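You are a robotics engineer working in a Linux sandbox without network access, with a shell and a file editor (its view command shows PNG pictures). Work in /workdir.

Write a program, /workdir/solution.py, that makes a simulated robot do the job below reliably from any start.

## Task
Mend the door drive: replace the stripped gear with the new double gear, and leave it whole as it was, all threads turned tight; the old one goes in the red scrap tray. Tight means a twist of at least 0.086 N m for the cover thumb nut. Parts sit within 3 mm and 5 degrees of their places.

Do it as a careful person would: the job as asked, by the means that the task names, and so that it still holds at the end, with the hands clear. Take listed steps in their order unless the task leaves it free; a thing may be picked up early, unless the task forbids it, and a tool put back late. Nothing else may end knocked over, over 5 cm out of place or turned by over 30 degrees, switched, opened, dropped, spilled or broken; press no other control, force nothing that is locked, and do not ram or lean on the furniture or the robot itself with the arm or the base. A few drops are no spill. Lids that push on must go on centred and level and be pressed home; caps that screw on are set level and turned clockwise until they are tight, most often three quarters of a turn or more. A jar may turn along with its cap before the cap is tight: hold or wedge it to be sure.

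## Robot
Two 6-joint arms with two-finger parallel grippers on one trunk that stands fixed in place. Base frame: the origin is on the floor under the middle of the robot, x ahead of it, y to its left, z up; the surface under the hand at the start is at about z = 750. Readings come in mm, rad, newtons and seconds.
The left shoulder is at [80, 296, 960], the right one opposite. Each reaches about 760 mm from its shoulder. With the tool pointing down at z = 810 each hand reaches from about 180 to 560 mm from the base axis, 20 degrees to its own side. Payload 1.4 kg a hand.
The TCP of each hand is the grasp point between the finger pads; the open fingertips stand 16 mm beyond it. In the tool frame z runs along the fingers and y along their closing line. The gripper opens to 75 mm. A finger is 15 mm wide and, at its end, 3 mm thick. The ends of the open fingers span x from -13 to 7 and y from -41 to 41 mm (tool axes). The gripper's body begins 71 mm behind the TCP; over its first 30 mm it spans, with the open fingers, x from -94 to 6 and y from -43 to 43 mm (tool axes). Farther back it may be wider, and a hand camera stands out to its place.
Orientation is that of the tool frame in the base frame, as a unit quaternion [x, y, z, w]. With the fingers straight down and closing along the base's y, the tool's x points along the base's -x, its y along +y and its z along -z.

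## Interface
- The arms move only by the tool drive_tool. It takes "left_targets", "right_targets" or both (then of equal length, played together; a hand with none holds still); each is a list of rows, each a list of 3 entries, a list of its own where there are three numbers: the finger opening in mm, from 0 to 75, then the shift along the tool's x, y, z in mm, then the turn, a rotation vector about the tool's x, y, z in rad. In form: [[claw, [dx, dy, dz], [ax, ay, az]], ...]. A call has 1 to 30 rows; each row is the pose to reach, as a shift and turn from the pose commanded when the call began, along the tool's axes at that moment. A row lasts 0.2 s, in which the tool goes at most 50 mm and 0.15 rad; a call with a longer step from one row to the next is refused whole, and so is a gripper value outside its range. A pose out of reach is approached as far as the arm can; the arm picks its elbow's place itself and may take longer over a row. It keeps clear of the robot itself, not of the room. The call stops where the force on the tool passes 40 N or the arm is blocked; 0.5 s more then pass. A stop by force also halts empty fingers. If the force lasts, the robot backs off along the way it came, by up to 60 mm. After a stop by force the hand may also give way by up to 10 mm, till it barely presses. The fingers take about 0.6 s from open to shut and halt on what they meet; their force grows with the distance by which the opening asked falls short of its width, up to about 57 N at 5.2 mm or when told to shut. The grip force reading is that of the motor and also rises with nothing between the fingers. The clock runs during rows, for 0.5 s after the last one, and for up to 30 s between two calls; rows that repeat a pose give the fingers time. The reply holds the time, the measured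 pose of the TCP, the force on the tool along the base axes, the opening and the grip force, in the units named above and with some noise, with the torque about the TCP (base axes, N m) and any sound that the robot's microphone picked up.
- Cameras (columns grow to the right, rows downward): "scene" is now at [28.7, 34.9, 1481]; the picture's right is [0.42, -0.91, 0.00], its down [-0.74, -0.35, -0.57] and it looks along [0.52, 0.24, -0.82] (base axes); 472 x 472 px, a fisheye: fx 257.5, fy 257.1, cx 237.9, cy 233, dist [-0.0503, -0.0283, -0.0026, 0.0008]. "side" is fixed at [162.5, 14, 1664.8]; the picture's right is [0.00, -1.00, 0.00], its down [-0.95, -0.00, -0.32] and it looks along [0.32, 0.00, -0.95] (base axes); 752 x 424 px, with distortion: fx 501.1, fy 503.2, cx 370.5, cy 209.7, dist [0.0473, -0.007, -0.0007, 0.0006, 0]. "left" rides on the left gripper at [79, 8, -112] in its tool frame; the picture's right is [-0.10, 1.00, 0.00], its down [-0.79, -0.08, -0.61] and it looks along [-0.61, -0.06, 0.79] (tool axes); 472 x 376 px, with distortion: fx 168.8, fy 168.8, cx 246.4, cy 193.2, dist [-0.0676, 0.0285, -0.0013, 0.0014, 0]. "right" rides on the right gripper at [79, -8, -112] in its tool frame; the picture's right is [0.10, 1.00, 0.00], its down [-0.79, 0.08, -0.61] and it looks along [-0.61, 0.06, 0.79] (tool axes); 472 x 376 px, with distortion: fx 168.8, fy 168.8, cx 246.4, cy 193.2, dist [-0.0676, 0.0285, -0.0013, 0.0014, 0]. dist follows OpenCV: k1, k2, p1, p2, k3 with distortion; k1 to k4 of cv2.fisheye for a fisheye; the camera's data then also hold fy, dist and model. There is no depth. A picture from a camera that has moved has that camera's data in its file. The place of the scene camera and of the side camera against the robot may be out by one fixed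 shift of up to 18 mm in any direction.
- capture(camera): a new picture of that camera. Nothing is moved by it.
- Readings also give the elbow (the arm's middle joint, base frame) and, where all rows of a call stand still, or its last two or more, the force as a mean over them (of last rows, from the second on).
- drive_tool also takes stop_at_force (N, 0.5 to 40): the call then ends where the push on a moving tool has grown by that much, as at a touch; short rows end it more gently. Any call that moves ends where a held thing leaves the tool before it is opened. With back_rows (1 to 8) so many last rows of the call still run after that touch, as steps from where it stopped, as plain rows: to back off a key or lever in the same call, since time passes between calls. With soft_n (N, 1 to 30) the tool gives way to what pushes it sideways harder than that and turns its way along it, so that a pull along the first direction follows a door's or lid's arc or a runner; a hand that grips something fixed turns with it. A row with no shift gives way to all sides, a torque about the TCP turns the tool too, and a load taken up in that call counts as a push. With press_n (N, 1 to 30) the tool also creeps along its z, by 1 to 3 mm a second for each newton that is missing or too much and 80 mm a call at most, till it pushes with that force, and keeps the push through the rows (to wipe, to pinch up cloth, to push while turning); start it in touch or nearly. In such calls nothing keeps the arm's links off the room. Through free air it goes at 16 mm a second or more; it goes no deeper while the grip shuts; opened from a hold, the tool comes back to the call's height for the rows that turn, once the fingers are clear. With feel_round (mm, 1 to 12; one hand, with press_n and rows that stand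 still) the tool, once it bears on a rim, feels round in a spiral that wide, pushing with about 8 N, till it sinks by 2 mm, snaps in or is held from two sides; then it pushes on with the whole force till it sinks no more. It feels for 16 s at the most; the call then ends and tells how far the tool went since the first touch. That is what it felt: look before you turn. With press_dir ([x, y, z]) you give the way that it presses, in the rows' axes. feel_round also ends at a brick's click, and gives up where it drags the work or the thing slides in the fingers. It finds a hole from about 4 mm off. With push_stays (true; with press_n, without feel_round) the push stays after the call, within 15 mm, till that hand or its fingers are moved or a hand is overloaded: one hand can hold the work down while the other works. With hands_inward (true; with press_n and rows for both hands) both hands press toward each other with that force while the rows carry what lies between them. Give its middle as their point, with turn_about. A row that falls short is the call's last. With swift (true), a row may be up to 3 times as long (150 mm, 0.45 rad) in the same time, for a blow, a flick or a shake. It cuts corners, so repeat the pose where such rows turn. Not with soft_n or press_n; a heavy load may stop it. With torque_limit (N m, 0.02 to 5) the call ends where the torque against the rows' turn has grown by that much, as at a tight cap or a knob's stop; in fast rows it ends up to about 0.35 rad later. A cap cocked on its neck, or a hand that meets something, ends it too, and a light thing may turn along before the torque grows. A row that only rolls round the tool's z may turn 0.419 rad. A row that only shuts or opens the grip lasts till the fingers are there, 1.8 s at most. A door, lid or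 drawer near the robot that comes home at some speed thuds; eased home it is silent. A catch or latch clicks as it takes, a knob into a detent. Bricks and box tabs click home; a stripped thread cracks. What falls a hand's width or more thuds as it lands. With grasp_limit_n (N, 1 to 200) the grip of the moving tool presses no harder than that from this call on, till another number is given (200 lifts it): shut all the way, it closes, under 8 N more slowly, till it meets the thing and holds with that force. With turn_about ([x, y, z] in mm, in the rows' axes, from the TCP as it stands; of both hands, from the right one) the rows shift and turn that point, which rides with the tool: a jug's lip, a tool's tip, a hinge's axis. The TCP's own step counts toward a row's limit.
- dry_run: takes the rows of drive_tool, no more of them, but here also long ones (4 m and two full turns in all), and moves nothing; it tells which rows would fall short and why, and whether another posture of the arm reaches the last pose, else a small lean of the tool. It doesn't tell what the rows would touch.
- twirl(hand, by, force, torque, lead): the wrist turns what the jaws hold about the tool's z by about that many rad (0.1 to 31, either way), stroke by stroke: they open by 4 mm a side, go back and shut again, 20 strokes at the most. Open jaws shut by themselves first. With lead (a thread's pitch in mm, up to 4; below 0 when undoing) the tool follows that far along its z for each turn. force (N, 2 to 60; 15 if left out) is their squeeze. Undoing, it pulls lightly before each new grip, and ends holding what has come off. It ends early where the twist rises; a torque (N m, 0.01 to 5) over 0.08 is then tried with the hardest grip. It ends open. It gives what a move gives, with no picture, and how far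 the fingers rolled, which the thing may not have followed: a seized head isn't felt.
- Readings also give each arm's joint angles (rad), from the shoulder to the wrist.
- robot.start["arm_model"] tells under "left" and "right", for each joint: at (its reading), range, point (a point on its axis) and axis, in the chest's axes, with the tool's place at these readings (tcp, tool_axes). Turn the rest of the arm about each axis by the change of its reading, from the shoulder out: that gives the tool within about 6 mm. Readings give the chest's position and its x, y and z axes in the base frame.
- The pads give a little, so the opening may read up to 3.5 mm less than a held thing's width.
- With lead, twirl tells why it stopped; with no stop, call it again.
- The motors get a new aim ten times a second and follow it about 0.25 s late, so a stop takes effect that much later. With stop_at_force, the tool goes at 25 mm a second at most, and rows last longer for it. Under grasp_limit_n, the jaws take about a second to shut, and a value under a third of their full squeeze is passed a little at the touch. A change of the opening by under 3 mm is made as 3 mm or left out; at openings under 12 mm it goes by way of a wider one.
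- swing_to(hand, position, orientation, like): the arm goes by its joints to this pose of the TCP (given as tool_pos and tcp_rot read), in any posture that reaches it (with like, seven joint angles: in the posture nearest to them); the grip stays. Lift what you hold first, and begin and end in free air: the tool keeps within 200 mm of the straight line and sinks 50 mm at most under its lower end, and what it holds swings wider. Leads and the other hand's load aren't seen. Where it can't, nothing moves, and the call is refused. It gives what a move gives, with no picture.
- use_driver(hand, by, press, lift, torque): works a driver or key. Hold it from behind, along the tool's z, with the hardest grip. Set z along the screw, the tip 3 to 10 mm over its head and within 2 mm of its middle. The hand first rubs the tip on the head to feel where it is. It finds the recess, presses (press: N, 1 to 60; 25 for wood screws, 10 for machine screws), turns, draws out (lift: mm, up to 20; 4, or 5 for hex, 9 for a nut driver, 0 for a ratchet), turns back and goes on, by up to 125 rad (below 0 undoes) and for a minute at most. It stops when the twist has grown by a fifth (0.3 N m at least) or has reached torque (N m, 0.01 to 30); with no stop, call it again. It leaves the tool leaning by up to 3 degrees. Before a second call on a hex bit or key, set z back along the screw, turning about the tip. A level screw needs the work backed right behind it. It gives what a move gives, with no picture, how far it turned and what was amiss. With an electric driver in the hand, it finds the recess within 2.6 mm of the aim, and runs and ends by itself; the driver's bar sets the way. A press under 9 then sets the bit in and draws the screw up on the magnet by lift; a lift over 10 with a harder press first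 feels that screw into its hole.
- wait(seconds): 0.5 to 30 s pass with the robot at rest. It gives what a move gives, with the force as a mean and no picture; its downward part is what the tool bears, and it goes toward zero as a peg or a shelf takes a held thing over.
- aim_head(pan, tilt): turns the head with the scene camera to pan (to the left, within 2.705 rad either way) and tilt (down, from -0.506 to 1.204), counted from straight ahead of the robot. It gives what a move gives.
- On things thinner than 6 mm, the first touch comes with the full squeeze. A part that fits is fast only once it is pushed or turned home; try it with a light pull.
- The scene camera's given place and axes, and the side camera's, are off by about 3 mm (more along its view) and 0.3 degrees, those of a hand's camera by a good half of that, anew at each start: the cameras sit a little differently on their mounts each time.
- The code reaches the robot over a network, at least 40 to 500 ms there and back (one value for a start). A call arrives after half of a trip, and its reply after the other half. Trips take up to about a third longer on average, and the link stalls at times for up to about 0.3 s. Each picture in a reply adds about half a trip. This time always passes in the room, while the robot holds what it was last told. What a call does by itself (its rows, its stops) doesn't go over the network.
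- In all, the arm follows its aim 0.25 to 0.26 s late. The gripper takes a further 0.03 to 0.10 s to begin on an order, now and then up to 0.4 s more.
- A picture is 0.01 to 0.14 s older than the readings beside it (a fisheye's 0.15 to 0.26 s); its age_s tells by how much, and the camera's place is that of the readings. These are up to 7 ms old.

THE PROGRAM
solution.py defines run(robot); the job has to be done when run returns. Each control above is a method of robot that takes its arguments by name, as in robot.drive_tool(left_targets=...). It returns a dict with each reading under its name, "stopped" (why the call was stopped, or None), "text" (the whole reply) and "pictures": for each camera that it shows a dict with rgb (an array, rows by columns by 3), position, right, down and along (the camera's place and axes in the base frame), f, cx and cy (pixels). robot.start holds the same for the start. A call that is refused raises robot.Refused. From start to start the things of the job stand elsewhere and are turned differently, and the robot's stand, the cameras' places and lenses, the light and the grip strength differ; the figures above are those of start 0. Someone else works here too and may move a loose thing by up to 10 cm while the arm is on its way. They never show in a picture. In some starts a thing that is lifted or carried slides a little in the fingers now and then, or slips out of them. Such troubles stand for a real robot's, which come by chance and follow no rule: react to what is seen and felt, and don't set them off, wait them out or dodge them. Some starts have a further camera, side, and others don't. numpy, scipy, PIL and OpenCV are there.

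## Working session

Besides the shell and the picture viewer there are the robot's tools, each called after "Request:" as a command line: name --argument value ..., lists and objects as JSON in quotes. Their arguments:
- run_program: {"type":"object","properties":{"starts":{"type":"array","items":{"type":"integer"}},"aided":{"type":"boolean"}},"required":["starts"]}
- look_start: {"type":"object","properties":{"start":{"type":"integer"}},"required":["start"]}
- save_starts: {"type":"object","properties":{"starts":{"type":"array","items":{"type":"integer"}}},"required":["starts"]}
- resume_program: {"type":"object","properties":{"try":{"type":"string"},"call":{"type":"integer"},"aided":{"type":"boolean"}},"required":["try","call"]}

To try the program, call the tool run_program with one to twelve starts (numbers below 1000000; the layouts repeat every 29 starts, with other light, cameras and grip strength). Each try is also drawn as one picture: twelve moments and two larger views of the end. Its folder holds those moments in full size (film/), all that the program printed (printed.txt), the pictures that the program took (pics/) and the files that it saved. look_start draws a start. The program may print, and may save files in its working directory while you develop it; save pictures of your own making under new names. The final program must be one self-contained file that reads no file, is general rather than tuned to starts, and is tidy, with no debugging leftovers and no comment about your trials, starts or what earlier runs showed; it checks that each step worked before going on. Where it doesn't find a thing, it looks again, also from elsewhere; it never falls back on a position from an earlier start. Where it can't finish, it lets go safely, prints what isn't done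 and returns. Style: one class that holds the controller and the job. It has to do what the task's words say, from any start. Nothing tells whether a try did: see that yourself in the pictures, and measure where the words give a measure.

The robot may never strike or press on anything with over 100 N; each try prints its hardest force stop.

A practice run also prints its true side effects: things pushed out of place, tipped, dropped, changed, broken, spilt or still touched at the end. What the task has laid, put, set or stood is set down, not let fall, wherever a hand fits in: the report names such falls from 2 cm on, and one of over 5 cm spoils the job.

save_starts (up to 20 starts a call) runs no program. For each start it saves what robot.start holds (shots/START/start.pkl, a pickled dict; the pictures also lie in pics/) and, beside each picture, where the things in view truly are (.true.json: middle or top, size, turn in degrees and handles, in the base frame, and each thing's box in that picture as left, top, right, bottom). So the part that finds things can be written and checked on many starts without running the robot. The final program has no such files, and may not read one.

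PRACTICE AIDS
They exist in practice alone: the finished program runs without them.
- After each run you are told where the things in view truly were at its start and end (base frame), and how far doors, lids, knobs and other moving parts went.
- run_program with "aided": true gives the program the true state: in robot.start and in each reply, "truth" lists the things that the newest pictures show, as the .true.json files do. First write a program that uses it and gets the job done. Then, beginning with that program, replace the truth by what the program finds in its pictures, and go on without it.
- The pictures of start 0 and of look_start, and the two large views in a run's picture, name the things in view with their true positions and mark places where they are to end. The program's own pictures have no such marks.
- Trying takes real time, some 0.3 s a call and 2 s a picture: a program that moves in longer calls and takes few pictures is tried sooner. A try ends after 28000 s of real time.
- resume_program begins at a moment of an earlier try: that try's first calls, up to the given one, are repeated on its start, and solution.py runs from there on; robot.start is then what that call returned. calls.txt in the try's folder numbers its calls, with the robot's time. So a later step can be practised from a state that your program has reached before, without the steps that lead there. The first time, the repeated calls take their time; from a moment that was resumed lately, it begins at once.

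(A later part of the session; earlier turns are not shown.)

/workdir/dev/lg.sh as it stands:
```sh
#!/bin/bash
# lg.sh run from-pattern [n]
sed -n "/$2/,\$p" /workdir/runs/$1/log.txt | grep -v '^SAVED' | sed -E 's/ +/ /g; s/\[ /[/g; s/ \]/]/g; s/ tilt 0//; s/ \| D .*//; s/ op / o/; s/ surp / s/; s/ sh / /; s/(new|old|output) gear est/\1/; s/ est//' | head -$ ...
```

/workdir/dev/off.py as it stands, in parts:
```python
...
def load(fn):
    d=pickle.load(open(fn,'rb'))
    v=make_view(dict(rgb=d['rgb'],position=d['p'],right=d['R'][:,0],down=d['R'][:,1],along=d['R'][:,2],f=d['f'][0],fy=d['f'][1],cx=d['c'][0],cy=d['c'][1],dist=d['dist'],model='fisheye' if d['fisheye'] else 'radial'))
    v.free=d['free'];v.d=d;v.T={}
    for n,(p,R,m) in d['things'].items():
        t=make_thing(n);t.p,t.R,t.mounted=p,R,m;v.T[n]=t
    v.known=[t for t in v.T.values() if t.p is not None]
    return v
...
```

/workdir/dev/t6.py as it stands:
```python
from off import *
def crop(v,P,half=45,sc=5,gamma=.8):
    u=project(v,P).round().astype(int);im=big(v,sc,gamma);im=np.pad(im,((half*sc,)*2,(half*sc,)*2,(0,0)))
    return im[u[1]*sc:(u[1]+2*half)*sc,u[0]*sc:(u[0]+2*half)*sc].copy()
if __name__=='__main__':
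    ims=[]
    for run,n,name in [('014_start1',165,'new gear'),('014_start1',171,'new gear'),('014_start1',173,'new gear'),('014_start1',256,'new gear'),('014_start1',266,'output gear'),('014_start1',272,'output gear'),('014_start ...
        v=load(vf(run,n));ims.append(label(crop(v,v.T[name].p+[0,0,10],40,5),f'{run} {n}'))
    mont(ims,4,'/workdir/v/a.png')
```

```bash
cd /workdir; ls dev dev/snap runs | head -150; cat dev/t11.py dev/t15.py dev/t7.py
```

```text
dev:
__pycache__
bund.pkl
core.py
core_old.py
devt.py
ds.pkl
ds.py
exp.py
job.py
job_v1.py
lg.sh
mock.py
n1.py
n2.py
off.py
pk.py
rec.py
show.py
snap
t1.py
t10.py
t11.py
t12.py
t13.py
t14.py
t15.py
t16.py
t2.py
t3.py
t4.py
t5.py
t6.py
t7.py
t8.py
t9.py
t_scene.py

dev/snap:
job_014.py
sol_wrapper.py

runs:
003_start3
004_start0
004_start3
005_start3
006_start3
007_start3
008_start3
009_start3
010_start3
011_start0
011_start3
011_start5
011_start8
012_start0
012_start22
012_start3
012_start5
013_start1
013_start2
013_start26
013_start7
014_start0
014_start1
014_start10
014_start13
014_start16
014_start18
014_start22
014_start26
014_start28
014_start3
014_start5
014_start9
015_start0
016_start0
from t6 import *
import os,sys
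D=pickle.load(open('ds.pkl','rb'))
def dot(v,P,r=4):
    u=project(v,P);g=cv2.GaussianBlur(v.rgb.mean(-1),(0,0),1.0);x,y=u.round().astype(int)
    d=(cv2.GaussianBlur(g,(0,0),2.5)-g)[y-r:y+r+1,x-r:x+r+1]
    j,i=np.unravel_index(d.argmax(),d.shape);c=np.array([x-r+i,y-r+j],float)
    o=np.stack(np.meshgrid(*[np.arange(-3,3.1,.5)]*2),-1);o=o[np.linalg.norm(o,axis=-1)<3.1]
    for _ in range(4):
        val=sample(v.rgb.mean(-1),(c+o)[None])[0];wt=np.maximum(0,(val.min()+np.percentile(val,85))/2-val);c=c+wt@o/wt.sum()
    return c
def ring(v,P,r,lo,hi,hub):
    t=SimpleNamespace(shape=[drum(r,lo,hi)],p=P,R=np.eye(3));o=[SimpleNamespace(shape=[hub],p=P,R=np.eye(3))] if hub is not None else []
    e=outline(v,t,o,1.5);return e[clearance(v.p,e[:,0],THINGS["board"]["shape"][0]) < -3]
def fitring(v,P,r,lo,hi,hub):
    x=np.zeros(3)
    for reach,scale in((10,3),(5,1.5),(2,.6),(2,.5)):
        E=ring(v,P+x,r,lo,hi,hub);pts,e,n=find_edges(v,E,'plain',reach)
        if len(pts)<8: return None,0,0
        loc=pts-P-x
        x,res=fit(lambda x:((project(v,loc+P+x)-e)*n).sum(1),x,[1e-2]*3,[1e-3,1e-3,1e-3 if reach<10 else 1],scale)
    return P+x,(abs(res)<1).sum()/len(E),np.median(abs(res))
MOD={'new gear':(19,4.9,5,drum(5,5,25),25),'old gear':(19,4.9,5,drum(5,5,25),25),'output gear':(17,0,5,drum(5,5,18),18),'nut':(8.5,12.9,13,None,13)}
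if __name__=='__main__':
  for name in MOD:
    r,lo,hi,hub,H=MOD[name];R=[]
    for fn,kind,n,P,yaw,dist in D:
        if n!=name or kind not in('close_in','lay_aside') or not 140<dist<215: continue
        v=load(fn);u=project(v,P+[0,0,8])
        if not in_sight(v,u[None])[0] or abs(u[0]-246)>40: continue
        Q,sh,md=fitring(v,P,r,lo,hi,hub)
        if Q is None: R.append([np.nan]*7);continue
        c=dot(v,Q+[0,0,H])-project(v,Q+[0,0,H])
        R.append([*(Q-P),sh,md,*c])
    R=np.array(R);print(name,len(R),'nan',np.isnan(R[:,0]).sum());print(np.nanpercentile(R,[3,16,50,84,97],axis=0))
from t11 import *
def fitbox(v,P,yaw,hx,hy,lo,hi):
    x=np.zeros(4);t=SimpleNamespace(shape=[block(hx,hy,lo,hi)],p=P,R=spin(yaw))
    for reach,scale in((10,3),(5,1.5),(2,.6),(2,.5)):
        E=outline(v,t,[],3);pts,e,n=find_edges(v,E,'blue',reach)
        if len(pts)<8: return None,0,0,None
        loc=(pts-t.p)@t.R
        def res(x):
            t.p,t.R=P+x[:3],spin(yaw+x[3]);return ((project(v,loc@t.R.T+t.p)-e)*n).sum(1)
        x,r=fit(res,x,[1e-2]*3+[1e-4],[1e-3,1e-3,1e-3 if reach<10 else 1,1],scale)
    return t,(abs(r)<1).sum()/len(E),np.median(abs(r)),(E,e,r)
if __name__=='__main__':
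    L=[e for e in D if e[2]=='cover' and e[1] in('close_in','lay_aside','overlook') and abs(load(e[0]).p[1]-e[3][1])<25 and e[5]<290 and e[5]>120]
    print(len(L));ims=[];R=[]
    for i,(fn,kind,n,P,yaw,dist) in enumerate(L):
        v=load(fn);t,sh,md,X=fitbox(v,P,np.radians(yaw),68,27,33.9,34)
        if t is None: continue
        try: c=dot(v,t.p+[0,0,34])-project(v,t.p+[0,0,34])
        except: continue
        print(fn[18:27],fn.split('/')[-1][:10],int(dist),(t.p-P).round(1),'%.2f %.2f'%(sh,md),c.round(1))
        if i%4==0 and len(ims)<8:
            im=big(v,3,.8);E,e,r=X;dots(im,project(v,E[:,0]),3,(255,0,0),14);dots(im,e,3,(255,255,0),14);ims.append(label(im[150:850,520:970].copy(),fn[18:27]+fn.split('/')[-1][:4]))
    mont(ims,4,'/workdir/v/a.png')
from t6 import *
import os,sys
def views(kind,name,runs='014_*'):
    for run in sorted(glob.glob('/workdir/runs/'+runs)):
        out=[]
        for fn in sorted(glob.glob(run+'/views/*_'+kind+'.pkl')):
            d=pickle.load(open(fn,'rb'))
            if d.get('held')==name: out.append(fn)
        if out: yield os.path.basename(run),out
if __name__=='__main__':
    ims=[]
    for name,kind in (('new gear','thread_on'),('output gear','thread_on'),('nut','draw_off'),('cover','draw_off')):
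        L=list(views(kind,name))
        for run,fs in (L if len(L)<=6 else L[::2])[:6]:
            v=load(fs[min(len(fs)-1,2)]);ims.append(label(crop(v,v.T[name].p+[0,0,10 if name!='cover' else 30],33,4,.6),run[4:]+' '+name))
        while len(ims)%6: ims.append(ims[-1]*0)
    mont(ims,6,'/workdir/v/a.png')
```

```bash
cd /workdir; dev/lg.sh 014_start10 '== fit the new gear' 110 175
```

```text
===== fit the new gear
173 341s close_in G [-22.7 -56.8 42.6] h 0.00 s[-2.3 1. -1.2] 0.77 0.65 o32.2 | new [-19.4 -59.7 0.] -0.0 true [-19.8 -59.4 -0.5] -147
 spot True new [-21.5 -61.3 0.] -0.0 true [-19.8 -59.4 -0.5] -147
175 343s close_in G [-22.1 -57.7 28.1] h 0.00 s[-0.3 2.3 0.1] 0.82 0.73 o32.2 | new [-21.5 -61.3 0.] -0.0 true [-19.8 -59.4 -0.5] -147
 spot True new [-22.3 -59.9 0.] -0.0 true [-19.8 -59.4 -0.5] -147
177 345s close_in G [-21.9 -62.1 15.6] h -0.00 s[0.1 -1.7 -1.2] 0.64 0.44 o32.2 | new [-22.3 -59.9 0.] -0.0 true [-19.8 -59.4 -0.5] -147
 spot True new [-23.7 -61.7 0.] -0.0 true [-19.8 -59.4 -0.5] -147
179 346s close_in G [-25.2 -62.7 16.] h -0.00 s[-0.4 -2.8 -0.8] 0.72 0.55 o32.2 | new [-23.7 -61.7 0.] -0.0 true [-19.8 -59.4 -0.5] -147
 spot True new [-23.8 -61.4 0.] -0.0 true [-19.8 -59.4 -0.5] -147
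182 350s grasp G [-24.2 -59.1 17.6] h 0.00 s[0.4 -0.4 -0.2] 0.71 0.57 o10.7 | new [-23.8 -61.4 0.] -0.0 true [-19.8 -56.6 0.5] -146
 spot True new [-24.1 -58.6 0.] 0.1 true [-19.8 -56.6 0.5] -146
184 355s thread_on G [-24.9 28.9 100.5] h 0.00 s[-0.5 -1.2 0.6] 0.98 0.97 o10.7 | new [-24.9 29.4 82.9] 0.1 true [-20.5 30.4 79.5] -146 tilt 1
186 357s thread_on G [-24.7 29. 87.9] h 0.00 s[-0. 0.2 0.3] 0.98 0.97 o10.7 | new [-24.7 29.5 70.2] 0.1 true [-20.5 30.4 67.5] -146
188 359s thread_on G [-24.5 31.7 82.6] h 0.01 s[-0.1 2.2 0.8] 0.94 0.91 o10.7 | new [-24.3 32.2 65.] 0.4 true [-19.8 33.9 61.5] -146
190 361s thread_on G [-24.7 29.6 82.4] h 0.00 s[-0.1 0.3 -0.3] 0.99 0.99 o10.7 | new [-24.6 30.1 64.8] 0.1 true [-20.5 31.8 61.5] -146
192 363s thread_on G [-25.1 28.4 82.4] h 0.00 s[-0.2 0.1 0.1] 0.95 0.91 o10.7 | new [-25. 29. 64.8] 0.1 true [-20.5 30.4 61.5] -146
194 365s thread_on G [-25.1 26.9 82.4] h 0.00 s[-0. 0. 0.] 0.98 0.96 o10.7 | new [-25. 27.5 64.7] 0.0 true [-20.5 29. 61.5] -146
196 367s thread_on G [-25.1 27. 82.3] h 0.00 s[-0.1 -0.4 0.] 0.96 0.94 o10.7 | new [-25. 27.6 64.7] 0.0 true [-20.5 29. 61.5] -146 tilt 1
198 369s thread_on G [-24.6 28.6 82.3] h 0.00 s[-0.3 0.1 0.2] 0.99 0.98 o10.7 | new [-24.6 29.2 64.6] 0.3 true [-20.5 30.4 61.5] -146 tilt 1
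200 371s thread_on G [-24.5 28.5 82.2] h 0.00 s[0.1 -0.1 -0.] 0.95 0.91 o10.7 | new [-24.5 29.1 64.6] 0.3 true [-20.5 30.4 61.5] -146 tilt 1
202 373s thread_on G [-24.8 27.1 82.2] h 0.00 s[-0.3 -0.1 0.] 0.97 0.95 o10.7 | new [-24.8 27.7 64.5] 0.1 true [-20.5 29. 61.5] -146 tilt 1
204 376s thread_on G [-24.8 27. 82.1] h 0.00 s[0. -0. -0.1] 1.00 1.00 o10.7 | new [-24.8 27.7 64.4] 0.1 true [-20.5 29. 61.5] -146 tilt 1
206 378s thread_on G [-24.7 27. 82.] h 0.00 s[0.2 -0.8 -0.2] 0.96 0.93 o10.7 | new [-24.6 27.6 64.3] 0.1 true [-20.5 29. 61.5] -146 tilt 1
208 380s thread_on G [-24.8 26.9 81.8] h 0.00 s[-0.4 0.4 0.] 0.97 0.95 o10.7 | new [-24.8 27.5 64.2] 0.1 true [-20.5 29. 61.5] -146 tilt 2
210 382s thread_on G [-24.3 28.3 81.7] h 0.01 s[0. 0.3 0.4] 0.99 0.98 o10.7 | new [-24.5 28.9 64.] 0.3 true [-20.5 30.4 61.5] -146 tilt 2
212 384s thread_on G [-24.3 28.2 81.6] h 0.01 s[-0.1 -0.1 0.1] 0.95 0.91 o10.7 | new [-24.5 28.8 64.] 0.3 true [-20.5 30.4 61.5] -146 tilt 2
214 386s thread_on G [-24.1 28.3 81.6] h 0.01 s[0.1 -0.2 0.1] 0.98 0.97 o10.7 | new [-24.4 29. 63.9] 0.3 true [-19.8 31.1 61.5] -146 tilt 3
 spot True tray [211.6 64. -0.] 1.3 true [205.1 62.2 0.] 0
217 392s set_down G [-219.5 82.7 34.8] h 0.00 s[3.6 1.2 -2.3] 0.74 1.00 o10.7 | new [-219.4 83.2 17.2] 0.2 true [-216.4 83.4 15.5] -146 tilt 1
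219 394s set_down G [-224.1 80.5 24.2] h -0.00 s[-0.1 0. -0.4] 0.79 1.00 o10.7 | new [-224.2 80.9 6.6] -0.0 true [-220.6 80.6 5.5] -146 tilt 2
221 395s set_down G [-225. 80.2 19.2] h -0.00 s[0.4 -0.1 0.9] 0.82 1.00 o10.7 | new [-225.1 80.7 1.5] -0.1 true [-221.3 79.9 0.5] -146 tilt 1
223 397s set_down G [-225.3 80.1 18.6] h -0.00 s[-0. 0.4 0.5] 0.82 1.00 o10.4 | new [-225.5 80.5 1.] -0.1 true [-221.3 79.9 -0.5] -145
226 401s lay_aside G [-224.2 81.1 42.2] h -0.01 s[0.5 -0.2 -3.5] 0.78 0.90 o31.5 | new [-225.5 80.5 0.] -0.1 true [-221.3 79.9 -0.5] -145
 spot True new [-222.7 80.3 0.] -0.1 true [-221.3 79.9 -0.5] -145
228 403s close_in G [-226.1 80. 44.8] h 0.00 s[-0.7 1.8 0.4] 0.75 0.81 o31.5 | new [-222.7 80.3 0.] -0.1 true [-221.3 79.9 -0.5] -145
 spot True new [-223.4 79.2 0.] -0.1 true [-221.3 79.9 -0.5] -145
230 406s close_in G [-225.6 77. 28.] h -0.01 s[0.4 -0.2 -0.2] 0.72 0.67 o31.5 | new [-223.4 79.2 0.] -0.1 true [-221.3 79.9 -0.5] -145
 spot True new [-222.9 78.8 0.] -0.1 true [-221.3 79.9 -0.5] -145
232 407s close_in G [-224.7 76.4 17.1] h -0.01 s[0.2 -0.1 -0.9] 0.70 1.00 o31.5 | new [-222.9 78.8 0.] -0.1 true [-221.3 79.9 -0.5] -145
 spot True new [-224.6 79.8 0.] -0.1 true [-221.3 79.9 -0.5] -145
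234 409s close_in G [-226. 76.2 20.2] h -0.01 s[0.4 -1.9 -0.] 0.76 0.75 o31.5 | new [-224.6 79.8 0.] -0.1 true [-221.3 79.9 -0.5] -145
 spot True new [-223. 78.8 0.] -0.1 true [-221.3 79.9 -0.5] -145
237 412s grasp G [-223.3 79.1 19.4] h -0.00 s[0.1 -0.3 0.6] 0.78 1.00 o10.4 | new [-223. 78.8 0.] -0.1 true [-221.3 78.5 0.5] -145
 spot True new [-223.7 79.9 0.] -0.1 true [-221.3 78.5 0.5] -145
239 418s thread_on G [-23.9 29.5 101.4] h -0.01 s[-0.4 1.2 0.1] 0.95 0.91 o10.4 | new [-24.5 30.2 82.] -0.4 true [-21.9 30.4 80.5] -146 tilt 1
241 420s thread_on G [-23.9 26.7 87.5] h -0.01 s[0.1 0.2 -0.] 0.98 0.96 o10.4 | new [-24.5 27.5 68.1] -0.4 true [-21.9 27.6 67.5] -146 tilt 1
243 422s thread_on G [-23.3 27.2 82.4] h -0.01 s[0.1 -0.3 1.] 0.99 0.98 o10.4 | new [-23.6 28. 63.1] -0.4 true [-20.5 29. 62.5] -146 tilt 1
245 424s thread_on G [-23.7 29.4 82.4] h -0.00 s[0. 0. -0.4] 0.98 0.96 o10.4 | new [-24.1 30.2 63.] -0.1 true [-21.2 31.1 61.5] -145 tilt 1
247 426s thread_on G [-22.8 27.8 82.2] h -0.01 s[-0. 0.4 -0.2] 0.99 0.99 o10.4 | new [-23.2 28.7 62.9] -0.4 true [-21.2 29.7 61.5] -145 tilt 1
249 428s thread_on G [-22.9 28.7 82.2] h -0.00 s[-0.1 0.1 0.2] 0.97 0.95 o10.4 | new [-23.2 29.6 62.9] -0.3 true [-20.5 30.4 61.5] -145 tilt 1
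251 431s thread_on G [-23.2 28.9 82.3] h -0.00 s[0.3 -0.3 0.4] 0.97 0.95 o10.4 | new [-23.5 29.9 62.9] -0.2 true [-21.2 31.1 61.5] -145 tilt 1
253 433s thread_on G [-24.1 28.5 82.2] h -0.00 s[-0.3 0.2 -0.2] 0.96 0.94 o10.4 | new [-24.5 29.5 62.9] -0.3 true [-21.9 30.4 61.5] -145 tilt 1
255 435s thread_on G [-24.2 28.3 82.2] h -0.01 s[0.1 -0. -0.2] 0.96 0.94 o10.4 | new [-24.6 29.3 62.8] -0.3 true [-21.9 30.4 61.5] -145 tilt 1
257 437s thread_on G [-26.8 27.8 75.6] h -0.01 s[0.2 0.1 -0.5] 0.97 0.96 o10.4 | new [-27.1 28.8 56.2] -0.3 true [-24. 29.7 55.5] -145 tilt 1
259 439s work_home G [-26.6 28. 65.4] h -0.01 s[0.9 -2. 0.4] 0.90 0.84 o10.4 | new [-23.8 28.9 46.] -0.4 true [-24. 29.7 45.5] -145 tilt 1
261 442s work_home G [-27. 28.6 56.3] h -0.01 s[0. -0.1 0.4] 0.91 0.86 o10.4 | new [-24.1 29.5 36.9] -0.3 true [-24.7 30.4 36.5] -145 tilt 1
 nut [-137.2 19.8 -0.5] -108 0 | cover [106.8 -67.2 0.] -2 0 | output gear [-143.5 82.7 0.] 0 0 | old gear [-122.3 -67.2 -0.5] 0 0 | new gear [-24.7 30.4 35.5] -145 0 | drive 
===== fit the output gear
265 448s close_in G [-147.5 82.7 40.6] h -0.00 s[0.7 -0.8 -0.1] 0.88 0.78 o32.5 | output [-146. 80.2 0.] 0.1 true [-143.5 82.7 0.] 0
 spot True output [-145.4 80.2 0.] 0.1 true [-143.5 82.7 0.] 0
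267 450s close_in G [-149.7 81.4 24.4] h -0.00 s[-0.5 1.1 0.8] 0.92 0.83 o32.5 | output [-145.4 80.2 0.] 0.1 true [-143.5 82.7 0.] 0
 spot True output [-146.4 80.3 0.] 0.1 true [-143.5 82.7 0.] 0
269 452s close_in G [-151.8 79.3 13.5] h -0.00 s[-2. -0.2 0.1] 0.92 0.82 o32.5 | output [-146.4 80.3 0.] 0.1 true [-143.5 82.7 0.] 0
 spot True output [-148.4 80.2 0.] 0.1 true [-143.5 82.7 0.] 0
271 454s close_in G [-151.1 79.3 13.8] h -0.00 s[0.4 -0.9 -0.4] 0.91 0.79 o32.5 | output [-148.4 80.2 0.] 0.1 true [-143.5 82.7 0.] 0
 spot True output [-147.7 80. 0.] 0.1 true [-143.5 82.7 0.] 0
274 457s grasp G [-145.6 81.1 13.7] h 0.00 s[2.4 -0.6 0.2] 0.89 0.78 o12.2 | output [-147.7 80. 0.] 0.1 true [-142.1 81.3 0.] 0
 spot True output [-146.8 81.8 0.] 0.1 true [-142.1 81.3 0.] 0
276 461s thread_on G [1.4 27.3 110.4] h -0.00 s[-1.3 -0.2 0.9] 0.98 0.97 o12.2 | output [0.1 28. 96.7] -0.1 true [0.7 30.4 97.] -1 tilt 1
278 463s thread_on G [1.5 27.9 94.3] h -0.00 s[0.2 -1.4 -0.9] 1.00 1.00 o12.2 | output [0.2 28.5 80.6] -0.0 true [1.4 29.7 81.] -1 tilt 1
280 465s thread_on G [1.9 30.8 89.7] h 0.01 s[-0.4 2.7 0.8] 0.97 0.96 o12.2 | output [0.8 31.5 75.9] 0.3 true [1.4 32.5 76.] 0 tilt 1
282 467s thread_on G [0.8 28.5 86.1] h 0.00 s[-0.2 -0.3 -0.7] 0.97 0.96 o12.2 | output [-0.3 29.2 72.4] 0.1 true [0.7 30.4 72.] 0 tilt 1
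284 470s work_home G [0.9 28. 67.3] h -0.00 s[0.5 0.2 0.8] 0.98 0.97 o12.2 | output [1.2 28.3 53.6] -0.1 true [0.7 30.4 54.] -1 tilt 1
286 472s work_home G [0.6 28.4 56.4] h -0.00 s[0.3 -1.4 0.6] 0.98 0.97 o12.2 | output [0.9 28.7 42.6] -0.1 true [0.7 30.4 43.] -1 tilt 1
 nut [-137.2 19.8 -0.5] -108 0 | cover [106.8 -67.2 0.] -2 0 | output gear [1.4 29.7 43.] 0 0 | old gear [-122.3 -67.2 -0.5] 0 0 | new gear [-24.7 30.4 35.5] -145 0 | drive [0
===== fit the cover
290 479s close_in G [111.3 -67.3 55.5] h -0.03 s[-2. 5.5 0.1] 0.83 0.68 o74.9 | cover [113.5 -71.4 -0.] -2.0 true [106.8 -67.2 0.] -2
 spot True cover [107.2 -70.1 -0.] -2.0 true [106.8 -67.2 0.] -2
292 482s close_in G [104.7 -70.1 26.1] h -0.03 s[-0.5 0.5 0.5] 0.77 0.57 o74.9 | cover [107.2 -70.1 -0.] -2.0 true [106.8 -67.2 0.] -2
 spot True cover [107.5 -69.5 -0.] -1.8 true [106.8 -67.2 0.] -2
294 484s close_in G [107.2 -70.9 18.1] h -0.03 s[0.4 -1.3 -0.6] 0.74 0.52 o74.9 | cover [107.5 -69.5 -0.] -1.8 true [106.8 -67.2 0.] -2
 spot True cover [107.8 -70.2 -0.] -2.4 true [106.8 -67.2 0.] -2
296 487s grasp G [106.9 -71.2 14.9] h -0.03 s[0.2 -0.2 -0.3] 0.72 0.53 o53.8 | cover [107.8 -70.2 -0.] -2.4 true [106.8 -68.6 0.] -2
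 spot True cover [108. -70.5 -0.] -1.6 true [106.8 -68.6 0.] -2
298 493s thread_on G [-0.2 27.9 76.1] h 0.00 s[1.9 0.3 -0.2] 0.96 0.91 o53.8 | cover [0.8 28.4 61.2] 0.0 true [2.8 28.3 58.] 0 tilt 1
300 495s thread_on G [-2.6 27.1 64.1] h -0.00 s[-0.1 -0.2 0.1] 0.94 0.88 o53.8 | cover [-1.7 27.7 49.2] -0.1 true [1.4 28.3 46.] 0 tilt 1
302 497s thread_on G [-1.6 29.2 54.9] h 0.00 s[0.3 -0. 0.3] 0.91 0.81 o53.8 | cover [-0.6 29.8 40.1] 0.2 true [2.1 30.4 37.] 0
304 499s work_home G [-1.7 29.3 54.9] h 0.00 s[-0.2 0.4 0.8] 0.94 0.88 o53.8 | cover [1.2 29.3 40.] 0.2 true [2.1 30.4 37.] 0
306 501s work_home G [-1.6 29.3 54.9] h 0.01 s[0.3 -0.2 -0.1] 0.87 0.73 o53.8 | cover [1.3 29.3 40.] 0.8 true [2.1 30.4 37.] 1
308 503s work_home G [-1.6 29.3 54.9] h -0.01 s[0.5 -0.3 0.1] 0.87 0.75 o53.8 | cover [1.3 29.4 40.] -0.4 true [2.1 30.4 37.] 0
310 505s work_home G [-1.6 29.2 55.] h 0.03 s[0. -0.1 -0.2] 0.92 0.84 o53.8 | cover [1.4 29.3 40.1] 1.9 true [2.1 30.4 37.] 2 tilt 1
312 508s work_home G [-1.4 29.1 55.] h -0.03 s[0.4 -2.2 0.1] 0.92 0.83 o53.8 | cover [1.6 29.1 40.1] -1.9 true [2.1 30.4 37.] -2 tilt 1
314 510s work_home G [-1.5 29.2 54.9] h -0.01 s[0. 0.1 0.] 0.93 0.86 o53.8 | cover [1.5 29.2 40.1] -0.6 true [2.1 30.4 37.] -1 tilt 1
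316 514s draw_off G [-3. 28.7 98.2] h -0.01 s[-0. -1.3 -2.] 0.95 0.88 o53.8 | cover [-0.2 28.7 83.3] -0.6 true [-0.7 30.4 80.] -1
 spot True tray [208.1 64.5 -0.] 0.3 true [205.1 62.2 0.] 0
319 518s set_down G [2.5 -77.8 34.7] h 0.00 s[1. 1.9 2.3] 0.65 0.47 o53.8 | cover [5.3 -78. 19.8] 0.0 true [5.7 -77.8 17.] 0 tilt 1
321 521s set_down G [-0.7 -79.2 19.4] h -0.00 s[-0.3 0.2 0.8] 0.62 0.43 o53.8 | cover [1.9 -79.3 4.5] -0.0 true [2.1 -79.9 2.] 0 tilt 1
324 523s set_down G [1.6 -79.2 17.1] h 0.00 s[0. 0. 0.] 0.53 0.29 LOST o53.8 | cover [4.4 -79.3 2.2] 0.0 true [4.9 -79.9 0.] 0
327 525s set_down G [1.7 -79.3 16.6] h 0.00 s[0. 0. 0.] 0.51 0.25 LOST o53.8 | cover [4.5 -79.4 1.7] 0.0 true [4.9 -79.9 0.] 0
330 528s set_down G [1.7 -79.4 16.4] h 0.00 s[0. 0. 0.] 0.50 0.24 LOST o53.8 | cover [4.5 -79.5 1.5] 0.0 true [4.2 -80.6 0.] 0
333 533s lay_aside G [5.1 -80. 38.1] h -0.01 s[-0. -1.5 -0.6] 0.77 0.47 o74.9 | cover [4.5 -79.5 0.] 0.0 true [4.2 -80.6 0.] 0
 spot True cover [5.5 -79.9 0.] -0.1 true [4.2 -80.6 0.] 0
335 536s close_in G [4.5 -72.5 58.6] h -0.00 s[-1.1 6.1 4.8] 0.74 0.49 o74.9 | cover [5.5 -79.9 0.] -0.1 true [4.2 -80.6 0.] 0
 spot True cover [9.5 -77.6 0.] -0.4 true [4.2 -80.6 0.] 0
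337 538s close_in G [7.7 -78. 25.3] h -0.01 s[-0.2 -0.5 -2.] 0.68 0.45 o74.9 | cover [9.5 -77.6 0.] -0.4 true [4.2 -80.6 0.] 0
 spot True cover [6.8 -79.3 0.] 0.1 true [4.2 -80.6 0.] 0
339 540s close_in G [5.8 -78.7 17.6] h 0.00 s[0.1 0. 0.4] 0.62 0.38 o74.9 | cover [6.8 -79.3 0.] 0.1 true [4.2 -80.6 0.] 0
 spot True cover [6.5 -79.3 0.] 0.2 true [4.2 -80.6 0.] 0
341 543s grasp G [5.4 -79.8 15.9] h 0.00 s[-0.5 -0.5 -0.2] 0.67 0.51 o53.8 | cover [6.5 -79.3 0.] 0.2 true [4.9 -81.3 0.] 0
 spot True cover [5.7 -80.2 0.] -0.1 true [4.9 -81.3 0.] 0
```

```bash
cd /workdir; cat dev/t8.py dev/pk.py dev/t6.py; for s in 0 1 3 5 9 10 13 16 18 22 26 28; do echo "$s: $(grep -h -E 'Stopped' runs/014_start$s/printed.txt | cut -c1-150) calls $(tail -1 runs/014_start$s/calls.txt | cut -c1-40)"; done
```

```text
from off import *
import os
# true part position in camera-derived tool frame, per hold episode
for run in sorted(glob.glob('/workdir/runs/014_*')):
    last=None;row=''
    for fn in sorted(glob.glob(run+'/views/*')):
        d=pickle.load(open(fn,'rb'));name=d.get('held')
        if 'head' in fn: continue
        if name!=last:
            if row: print(os.path.basename(run)[4:],last,row)
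            row='';last=name;prev=None
        if not name: continue
        tool=d['R']@d['eye'][1].T;p=d['p']-tool@d['eye'][0]
        P,yaw,tilt=d['truth'][name];P=P-d['truth']['drive'][0]*[1,1,0]+d['things']['drive'][0]
        e=P-(p+tool@d['hold'][0]);kind=os.path.basename(fn)[5:-4]
        if kind!=prev: row+=' %s%s t%s o%.1f;'%(kind[:4],np.round(e,1),tilt,d['opening'])
        prev=kind
import re,sys,numpy as np
def nums(s): return np.array([float(x) for x in s.split()])
for run in sys.argv[1:]:
    print('==',run);o='';last=None
    for l in open(f'/workdir/runs/{run}/log.txt'):
        m=re.match(r'(\d+) \d+s (\w+) .*\| ([a-z ]+) est \[(.*?)\] \S+ true \[(.*?)\] (\S+) tilt (\S+).*\| D \[(.*?)\] \S+ \[(.*?)\]',l)
        if l.startswith(('=====','   STOP')) and o: print(o);o=''
        if l.startswith('   STOP'): print(l[:120].rstrip())
        if not m or m[2] not in('thread_on','work_home'): 
            if m and o and last: o+=' /'+m[2];last=None
            continue
        e,t,D,Dt=nums(m[4]),nums(m[5]),nums(m[8]),nums(m[9]);sx=-25*(m[3]=='new gear')
        if not o: o=m[3][:3]+':'
        last=m[2];o+=' %s%s(%.1f %.1f %.0f|%.1f %.1f %.0f%s)'%('' if m[2]=='thread_on' else 'w',m[1] if len(o)<6 else '',e[0]-D[0]-sx,e[1]-D[1],e[2],t[0]-Dt[0]-sx,t[1]-Dt[1],t[2],' t'+m[7] if int(m[7])>1 else '')
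    print(o)
from off import *
def crop(v,P,half=45,sc=5,gamma=.8):
    u=project(v,P).round().astype(int);im=big(v,sc,gamma);im=np.pad(im,((half*sc,)*2,(half*sc,)*2,(0,0)))
    return im[u[1]*sc:(u[1]+2*half)*sc,u[0]*sc:(u[0]+2*half)*sc].copy()
if __name__=='__main__':
    ims=[]
    for run,n,name in [('014_start1',165,'new gear'),('014_start1',171,'new gear'),('014_start1',173,'new gear'),('014_start1',256,'new gear'),('014_start1',266,'output gear'),('014_start1',272,'output gear'),('014_start1',275,'output gear'),('014_start1',283,'output gear')]:
        v=load(vf(run,n));ims.append(label(crop(v,v.T[name].p+[0,0,10],40,5),f'{run} {n}'))
    mont(ims,4,'/workdir/v/a.png')
0: Stopped: the new gear could not be gripped. calls 185 334.6 s drive_tool
1: Stopped: the cover could not be gripped. calls 321 529.0 s drive_tool
3: Stopped: the new gear could not be gripped. calls 326 487.6 s drive_tool
5: Stopped: the cover could not be gripped. calls 332 511.4 s drive_tool
9: Stopped: the cover could not be gripped. calls 373 534.9 s drive_tool
10: Stopped: the left hand can't get at the nut. calls 364 579.2 s drive_tool
13: Stopped: the left hand can't get at the new gear. calls 182 357.5 s drive_tool
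16: Stopped: the left hand can't get at the new gear. calls 208 399.4 s drive_tool
18: Stopped: the cover could not be gripped. calls 536 828.2 s drive_tool
22: Stopped: the new gear could not be gripped. calls 202 415.4 s drive_tool
26: Stopped: the nut could not be gripped. calls 122 259.5 s drive_tool
28: Stopped: the cover could not be gripped. calls 303 457.4 s drive_tool
```

```bash
cd /workdir; python dev/pk.py 014_start1 014_start3 014_start5 014_start9 014_start18 014_start28 | cut -c1-1100; dev/lg.sh 014_start10 '== fit the cover' 200 150 | tail -22
```

```text
== 014_start1
new: 175(-0.4 -2.6 85|3.8 1.4 78) (-1.3 -0.4 69|3.8 2.8 62 t2) (-1.1 2.1 68|3.1 5.0 62 t2) (-0.9 2.1 68|3.8 4.2 62 t2) (-1.1 1.6 68|3.8 4.2 62 t2) (-1.2 0.8 68|3.1 3.5 62 t2) (-1.2 0.6 68|3.8 2.8 62 t2) (-1.1 0.7 68|3.8 2.8 62 t2) (-1.1 0.1 68|3.8 2.8 62 t2) (-0.9 -1.6 67|3.8 1.4 62 t3) (-0.8 -1.6 67|4.5 0.7 62 t3) (-0.9 -1.5 67|3.8 1.4 62 t3) (-0.9 -1.3 67|3.8 1.4 62 t3) (-1.0 -0.3 67|4.5 2.1 62 t4) (-1.1 0.3 67|3.8 2.8 62 t4) (-1.0 0.5 67|3.8 2.8 62 t4) /set_down (0.9 -0.2 84|3.1 -0.7 84) (-1.4 -0.2 68|0.2 -0.7 68) (1.5 1.3 62|3.1 0.7 62) (-2.5 0.4 56|-0.5 0.0 56) w(0.0 0.1 46|-0.5 0.0 46) w(-0.1 0.3 36|-0.5 0.0 36)
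out: 277(-1.2 -2.2 98|-1.4 0.0 98) (-2.1 -1.1 83|-2.1 0.7 83) (-0.9 3.7 76|-0.7 5.0 76) (-1.3 0.2 75|-1.4 1.4 76) (1.4 0.4 75|0.7 2.1 76) (1.2 0.1 75|0.7 2.1 76) (-0.2 -0.4 75|0.0 1.4 76) (-0.4 -1.7 73|0.0 0.0 74 t2) w(0.2 0.3 53|0.0 0.0 54 t2) w(0.2 0.3 42|0.0 0.0 43 t2)

== 014_start3
new: 202(-0.7 -0.8 84|2.0 1.0 84) (-0.8 -0.6 68|2.0 1.0 68) (-2.1 -1.8 63|1.0 -1.0 62) (1.0 2.6 68|4.0 4.0 66) (0.2 0.9 63|3.0 2.0 62) (0.2 -0.2 68|3.0 1.0 66) (0.1 0.7 67|3.0 2.0 66 t2) (-0.1 0.9 67|3.0 2.0 66 t3) (-0.6 0.5 66|3.0 2.0 66 t4) (-0.8 -0.9 63|3.0 0.0 62 t3) (-1.2 -0.8 66|3.0 0.0 66 t5) (-1.2 -1.2 66|3.0 0.0 66 t6) (-1.7 -1.0 65|2.0 0.0 64 t6) (-1.7 -1.1 65|2.0 0.0 64 t7) (-1.8 -1.5 65|2.0 0.0 64 t7) (-2.1 -1.5 65|2.0 0.0 64 t7) /set_down (-1.8 -1.1 82|1.0 0.0 82) (-0.6 -1.3 69|3.0 -1.0 68) (-0.3 -0.9 63|3.0 0.0 62) (0.5 1.4 63|4.0 2.0 62) (-0.2 1.0 63|3.0 1.0 62) (-0.9 -0.4 63|2.0 0.0 62) (-0.4 0.4 63|3.0 1.0 62) (0.0 -0.3 63|3.0 0.0 62) (0.4 0.3 68|4.0 1.0 66) (-0.3 -0.8 67|3.0 -1.0 66 t2) (-0.4 -0.8 67|3.0 -1.0 66 t3) (-0.5 0.0 67|3.0 0.0 66 t4) (-0.8 0.5 66|3.0 0.0 66 t6) (-1.0 -1.3 66|3.0 -2.0 64 t6) (-1.1 -1.9 65|3.0 -2.0 64 t7) (-1.3 -1.8 65|2.0 -2.0 64 t8) /set_down
== 014_start5
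new: 181(0.2 -2.5 84|3.1 -0.7 82) (-0.2 -0.4 69|3.8 1.4 66 t2) (-1.6 4.0 64|2.4 5.7 62 t2) (0.1 1.5 68|3.8 2.8 66 t2) (-0.2 1.0 64|3.1 2.1 62 t2) (0.0 -0.7 68|3.1 0.7 66 t2) (-0.3 -1.1 68|3.1 0.7 66 t3) (-0.9 -0.9 68|3.1 0.7 66 t4) (-1.3 -0.9 67|3.1 0.7 66 t5) (-1.6 -0.9 67|3.1 0.7 66 t6) (-2.2 -0.8 66|2.4 1.4 64 t7) (-2.5 -1.1 66|2.4 0.0 64 t8) (-2.8 -1.1 66|1.7 0.7 64 t9) (-3.4 -1.0 65|1.7 0.7 64 t10) (-4.0 -0.5 65|2.4 1.4 64 t11) (-3.5 -0.6 73|2.4 1.4 72 t11) /set_down (-0.8 -1.1 83|1.0 1.4 84) (0.1 -1.0 70|1.7 2.1 70) (0.5 1.2 61|1.7 3.5 62) (-2.5 0.6 61|-0.5 2.8 62) (-2.5 0.5 61|-0.5 2.8 62) (1.6 1.7 61|3.1 3.5 62) (1.6 1.6 61|3.1 3.5 62) (1.4 0.3 61|2.4 2.8 62) (1.4 0.3 61|2.4 2.8 62) (1.3 -0.3 61|3.1 2.1 62 t2) (1.3 -0.4 61|3.1 2.1 62 t2) (-1.7 -1.4 56|0.3 0.7 58 t2) w(0.1 0.3 46|0.3 0.7 48 t2) w(-0.1 0.1 35|0.3 0.7 36 t2)
out: 275(-1.2 -5.6 98|0.7 -3.5 96) (-1.9 -0.1 81|0.7 2.1 79) (-3.4 4.5 78|-1.4 7.1 76) (2.4 -0.4 78|4.2 1.4 76) (-2.0 -1.4 70|-0.7 0.7 67) w(0.3 0.1 67|0.0 0.0 60) w(-0.4 0.3 45|0.0 0.0 43) w(-0.1 0.4 45|0.0 0.0 43) w(0.2 0.3 45|0.7 0.7 43) w(0.2 0.3 45|0.7 0.7 43) w(0.2 0.3 45|0.7 0.7 43) w(0.3 0.2 45|0.0 0.0 43) w(0.0 0.3 44|0.0 0.0 43)

== 014_start9
new: 181(-2.1 -2.3 82|0.9 0.0 80) (-1.7 0.4 69|1.7 3.5 68) (-1.4 2.3 64|1.7 4.9 62) (-0.4 2.2 64|3.1 4.9 62) (1.0 -0.1 64|3.8 2.8 62) (1.1 -0.4 64|4.5 2.1 62) (-1.1 -1.2 64|2.4 1.4 62) (-2.6 -0.1 64|0.9 2.8 62) (1.1 0.6 64|4.5 3.5 62) (0.3 0.0 64|3.8 2.8 62) (-3.0 -2.1 56|0.2 0.7 54 t2) w(-0.1 0.1 46|0.2 0.7 44) w(-0.2 0.1 38|0.2 0.7 36) w(0.2 -0.1 38|0.9 0.0 36) w(0.4 0.0 38|0.9 0.0 36) w(0.1 0.4 38|-0.5 0.0 36) w(0.1 0.4 38|-0.5 0.0 36) w(0.0 0.4 38|-0.5 0.0 36) w(0.3 0.2 38|0.2 -0.7 36)
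out: 232(-1.4 -0.3 98|-2.1 3.5 99) (-1.7 -1.1 82|-2.1 2.1 82) (0.1 0.1 75|0.0 2.8 76) (-0.9 0.3 75|-1.4 2.8 76) (-0.5 0.4 75|-1.4 2.8 76) (-0.3 0.5 75|-1.4 2.8 76) (-0.2 0.5 75|-1.4 2.8 76) (-0.4 0.3 75|-1.4 2.8 76) (-0.3 0.3 75|-1.4 2.8 76) (0.6 -0.5 75|-0.7 2.1 76) (0.6 -0.5 75|-0.7 2.1 76) (-0.8 -0.8 75|-1.4 1.4 76) (-0.8 -0.8 75|-1.4 1.4 76) (1.0 -0.5 75|0.7 2.1 76) (1.0 -0.5 75|0.7 2.1 76) (1.1 -0.6 75|0.7 2.1 76) (1.1 -0.6 75|0.7 2.1 76) (-0.8 -0.9 75|-1.4 1.4 76) (-0.8 -0.8 75|-1.4 1.4 76) (1.7 0.7 75|0.7 3.5 76) (1.8 0.7 75|0.7 3.5 76) (1.3 2.1 75|0.7 5.0 76) (1.3 2.0 75|0.7 5.0 76) (-0.7 1.4 75|-1.4 4.2 76) (-0.7 1.4 75|-1.4 4.2 76) (0.3 1.6 75|0.0 4.2 76) (0.4 1.6 75|0.0 4.2 76) /set_down (0.2 -0.2 98|0.0 2.8 98) (-0.6 -1.1 84|-0.7 0.7 85) (0.4 -0.5 76|0.0 1.4 76) (-0.2 0.2 76|-0.7 2.1 76) (1.2 0.9 76|1.4 2.8 76) (-2.0 -0.2 76|-2.1 2.1 76) (-0.9 0.1 76|-0.7 2.1 76) (-0.3 0.2 76|-0.7 2.1 76) (0.0 1.2 76|0.0 2.8 76) (-0.7 0.7 76|-0.7 2.1 76) (-0.1 0.7 76|0.0 2.8 76) (-0.7 0.3 76|-0.7 2.1 76) (-1.1 -0.8 76|-1.4 1.4 76) (1.1 -0.4 76|1.4 1.4 76) (-0.8 -2.4 71|-0.7 -0.7 71) w(0.5

== 014_start18
new: 201(-7.0 -6.4 76|-1.2 -2.1 68 t4) (-3.0 -4.5 70|3.1 -0.7 62 t4) (-2.0 0.5 70|3.8 4.2 62 t3) (-1.9 0.7 70|3.8 4.2 62 t3) (-1.8 0.9 70|3.8 4.2 62 t3) (-1.5 1.1 70|4.5 4.9 62 t3) (-1.6 0.8 70|3.8 4.2 62 t3) (-1.4 0.9 70|4.5 4.9 62 t3) (-1.4 1.0 69|4.5 4.9 62 t4) (-1.2 0.8 69|4.5 4.9 62 t4) (-1.3 0.5 69|3.8 4.2 62 t4) (-1.1 0.1 69|4.5 3.5 62 t4) (-1.3 -0.3 69|4.5 3.5 62 t4) (-1.1 -0.6 69|4.5 3.5 62 t5) (-1.1 -0.2 69|4.5 3.5 62 t5) (-1.1 -0.6 69|4.5 3.5 62 t6) /set_down (0.3 -0.2 83|1.6 -0.7 84) (0.1 -1.6 69|1.6 -2.1 70) (-0.2 -0.9 62|1.6 -2.1 62) (0.3 -0.1 62|1.6 -0.7 62) (-2.3 -0.1 58|0.2 -0.7 58) w(0.0 0.1 47|0.2 -0.7 48) w(-0.6 0.5 36|-0.5 0.0 36)
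out: 295(-0.6 -3.6 97|-1.4 0.0 98) (0.7 -2.3 85|0.0 1.4 86) (1.7 2.1 75|0.7 4.9 76) (1.7 2.1 75|0.7 4.9 76) (-1.7 0.5 75|-2.1 3.5 76) (-1.6 0.4 75|-2.1 3.5 76) (-1.1 1.0 75|-1.4 4.2 76) (-1.0 0.8 75|-1.4 4.2 76) (-1.2 0.3 75|-1.4 2.8 76) (-1.2 0.2 75|-1.4 2.8 76 t2) (0.4 0.1 75|0.0 2.8 76 t2) (0.5 0.0 75|0.0 2.8 76 t2) (0.6 0.4 75|0.7 3.5 76 t2) (0.7 0.4 75|0.7 3.5 76 t2) (-2.1 -0.3 75|-2.8 2.8 76 t2) (-2.0 -0.3 75|-2.8 2.8 76 t2) (-0.3 -0.5 75|-0.7 2.1 76 t2) (-0.3 -0.6 75|-0.7 2.1 76 t2) (0.2 0.6 75|0.0 4.2 76 t2) (0.2 0.7 75|0.0 4.2 76 t2) (0.5 -0.4 75|0.0 2.8 76 t2) (0.6 -0.5 75|0.0 2.8 76 t2) (-1.7 -0.8 75|-2.1 2.1 76 t2) (-1.6 -0.8 75|-2.1 2.1 76 t2) (-0.6 0.0 75|-0.7 3.5 76 t2) (-0.5 0.0 75|-0.7 3.5 76 t2) (-0.7 -0.2 75|-1.4 2.8 76 t2) (-0.7 -0.2 75|-1.4 2.8 76 t2) (0.5 -1.2 75|0.0 1.4 76 t2) (0.5 -1.2 75|0.0 1.4 76 t2) /set_down (-1.2 -2.0 98|-2.1 2.1 99) (-0.1 -0.6 83|-0.7 3.5 84) (-0.4 0.7 75|-1.4 4.2 76) (-0.4 0.8 75|-1.4 4.2 76) (0.2 0.4 75|-0.7 3.5 76) (0.2 0.4 75|-0.7 3.5 76) (-1.5 -0.2 75|-2.1 3.5 76) (-1.4 -0.2 75|-2.1 3.5 76) (2.4 0.5 75|1.4 4.2 76) (2.5 0.5 75|1.4 4

== 014_start28
   STOP 144 stopped in row 1 (left hand): the force on the tool passed its limit at 40 N (the readings are from after th
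new: 177(-0.8 -2.8 83|3.1 -2.1 82) (-0.3 -0.5 68|3.8 0.0 66) (0.3 2.0 64|3.8 2.8 62 t2) (-2.4 0.3 64|1.7 0.7 62) (0.0 0.2 68|3.8 1.4 66 t2) (-0.1 0.1 68|2.4 1.4 66 t3) (-0.3 -0.3 64|3.1 0.7 62 t2) (-0.5 -0.4 68|3.1 0.7 66 t3) (-0.5 -0.2 68|2.4 1.4 66 t3) (-0.9 -0.3 67|2.4 1.4 66 t4) (-1.1 0.0 67|2.4 1.4 66 t4) (-1.3 -0.1 67|2.4 1.4 66 t5) (-1.4 -0.1 67|2.4 1.4 66 t5) (-1.6 -0.5 67|3.1 0.7 66 t5) (-1.7 -0.6 67|2.4 1.4 66 t5) (-1.8 -0.4 67|2.4 1.4 66 t5) /set_down (-1.4 -2.1 82|1.0 0.0 80) (0.1 -2.0 68|3.1 -0.7 66) (-0.2 2.4 63|2.4 4.2 62) (0.1 1.3 63|2.4 2.8 62) (-0.9 -0.7 63|1.7 0.7 62) (0.2 -0.5 63|2.4 1.4 62) (-2.6 -0.8 55|-0.5 0.0 54) w(-0.4 0.1 45|-0.5 0.0 44) w(-0.4 0.2 37|-0.5 0.0 36)
out: 261(0.3 -2.1 96|1.4 -1.4 95) (-0.3 -2.2 83|0.0 -1.4 81) (-0.1 3.2 78|0.7 3.5 76) (0.5 -1.2 78|0.7 -0.7 76) (-1.4 -0.4 70|0.0 0.0 68) w(0.2 0.1 68|0.0 0.0 67) w(1.5 0.8 44|0.0 0.0 43 t2)

 spot True nut [-130.4 27.1 0.] 0.0 true [-137.9 19.1 -0.5] -108
359 570s close_in G [-131.7 22.4 23.1] h 0.00 s[-2.2 -3.9 2.2] 0.88 1.00 o37.7 | nut [-130.4 27.1 0.] 0.0 true [-137.9 19.1 -0.5] -108
 spot False nut [-130.4 27.1 0.] 0.0 true [-137.9 19.1 -0.5] -108
362 573s close_in G [-130. 27.1 29.6] h 0.00 s[2.9 -0.7 -0.2] 0.94 1.00 o37.7 | nut [-130.4 27.1 0.] 0.0 true [-137.9 19.1 -0.5] -108
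 spot True nut [-112.9 -74.8 -0.] 0.0 true [-137.9 19.1 -0.5] -108
Traceback (most recent call last):
 File "/workdir/dev/rec.py", line 72, in g
 try: f()
 ~^^
 File "/workdir/dev/job.py", line 1095, in screw_nut_on
 self.put_on(nut, NUT_PLACE)
 ~~~~~~~~~~~^^^^^^^^^^^^^^^^
 File "/workdir/dev/job.py", line 991, in put_on
 self.pick(arm, thing)
 ~~~~~~~~~^^^^^^^^^^^^
 File "/workdir/dev/rec.py", line 65, in pick
 def pick(c,arm,thing,*a): c.target=thing.name;return super().pick(arm,thing,*a)
 ~~~~~~~~~~~~^^^^^^^^^^^^^^
 File "/workdir/dev/job.py", line 861, in pick
 raise Trouble(f"the {arm.name} hand can't get at the {thing.name}")
job.Trouble: the left hand can't get at the nut
```

```bash
cd /workdir; grep -h TEXT runs/01[3-6]*/log.txt | sed -E 's/^ +TEXT [0-9]+ //; s/[0-9.]+/N/g' | sort | uniq -c | sort -rn | head -20 | cut -c1-330; python - <<'E'
import pickle,numpy as np,glob
np.set_printoptions(precision=1,suppress=True,linewidth=200)
for run in ['014_start1','014_start3','014_start18']:
    M=pickle.load(open(f'/workdir/runs/{run}/moves.pkl','rb'))
    print(run,[ (m[0],np.round(m[8][2],1).item()) for m in M if m[3]=='move' and m[0]<100][:30])
E
```

```text
     84 stops so far: N, the hardest at N N
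      2 stopped in row N (left hand): the torque grew by the amount asked; the commanded pose is now the measured one
      1 stopped in row N (left hand): the force on the tool passed its limit at N N (the readings are from after the stop); the commanded pose is now the measured one
      1 left hand out of reach, approached as far as the arm can: row N (row N: the arm would meet the robot's body; short by N mm and N rad)
014_start1 [(9, 1.7), (11, 1.0), (22, -7.5), (29, -8.4), (36, -7.2), (43, -6.9), (50, -5.8), (57, -6.0), (64, -7.8), (71, -6.0), (78, -7.1), (85, -2.5), (86, -2.3), (87, -0.5), (93, 2.7), (95, 8.3), (98, -2.6)]
014_start3 [(9, 0.4), (11, 2.3), (19, 0.4), (24, -5.7), (31, -6.6), (38, -5.3), (45, -6.1), (52, -6.1), (59, -5.3), (66, -6.1), (73, -8.0), (80, -6.5), (87, -5.0), (94, -1.2), (95, -3.0), (96, -1.0)]
014_start18 [(9, 2.2), (11, 2.8), (19, -0.2), (21, -2.0), (26, -3.6), (33, -6.8), (40, -6.1), (47, -5.1), (54, -7.2), (61, -5.6), (68, -6.5), (75, -5.6), (82, -6.9), (89, -4.8), (96, -2.6), (97, -2.1)]
```

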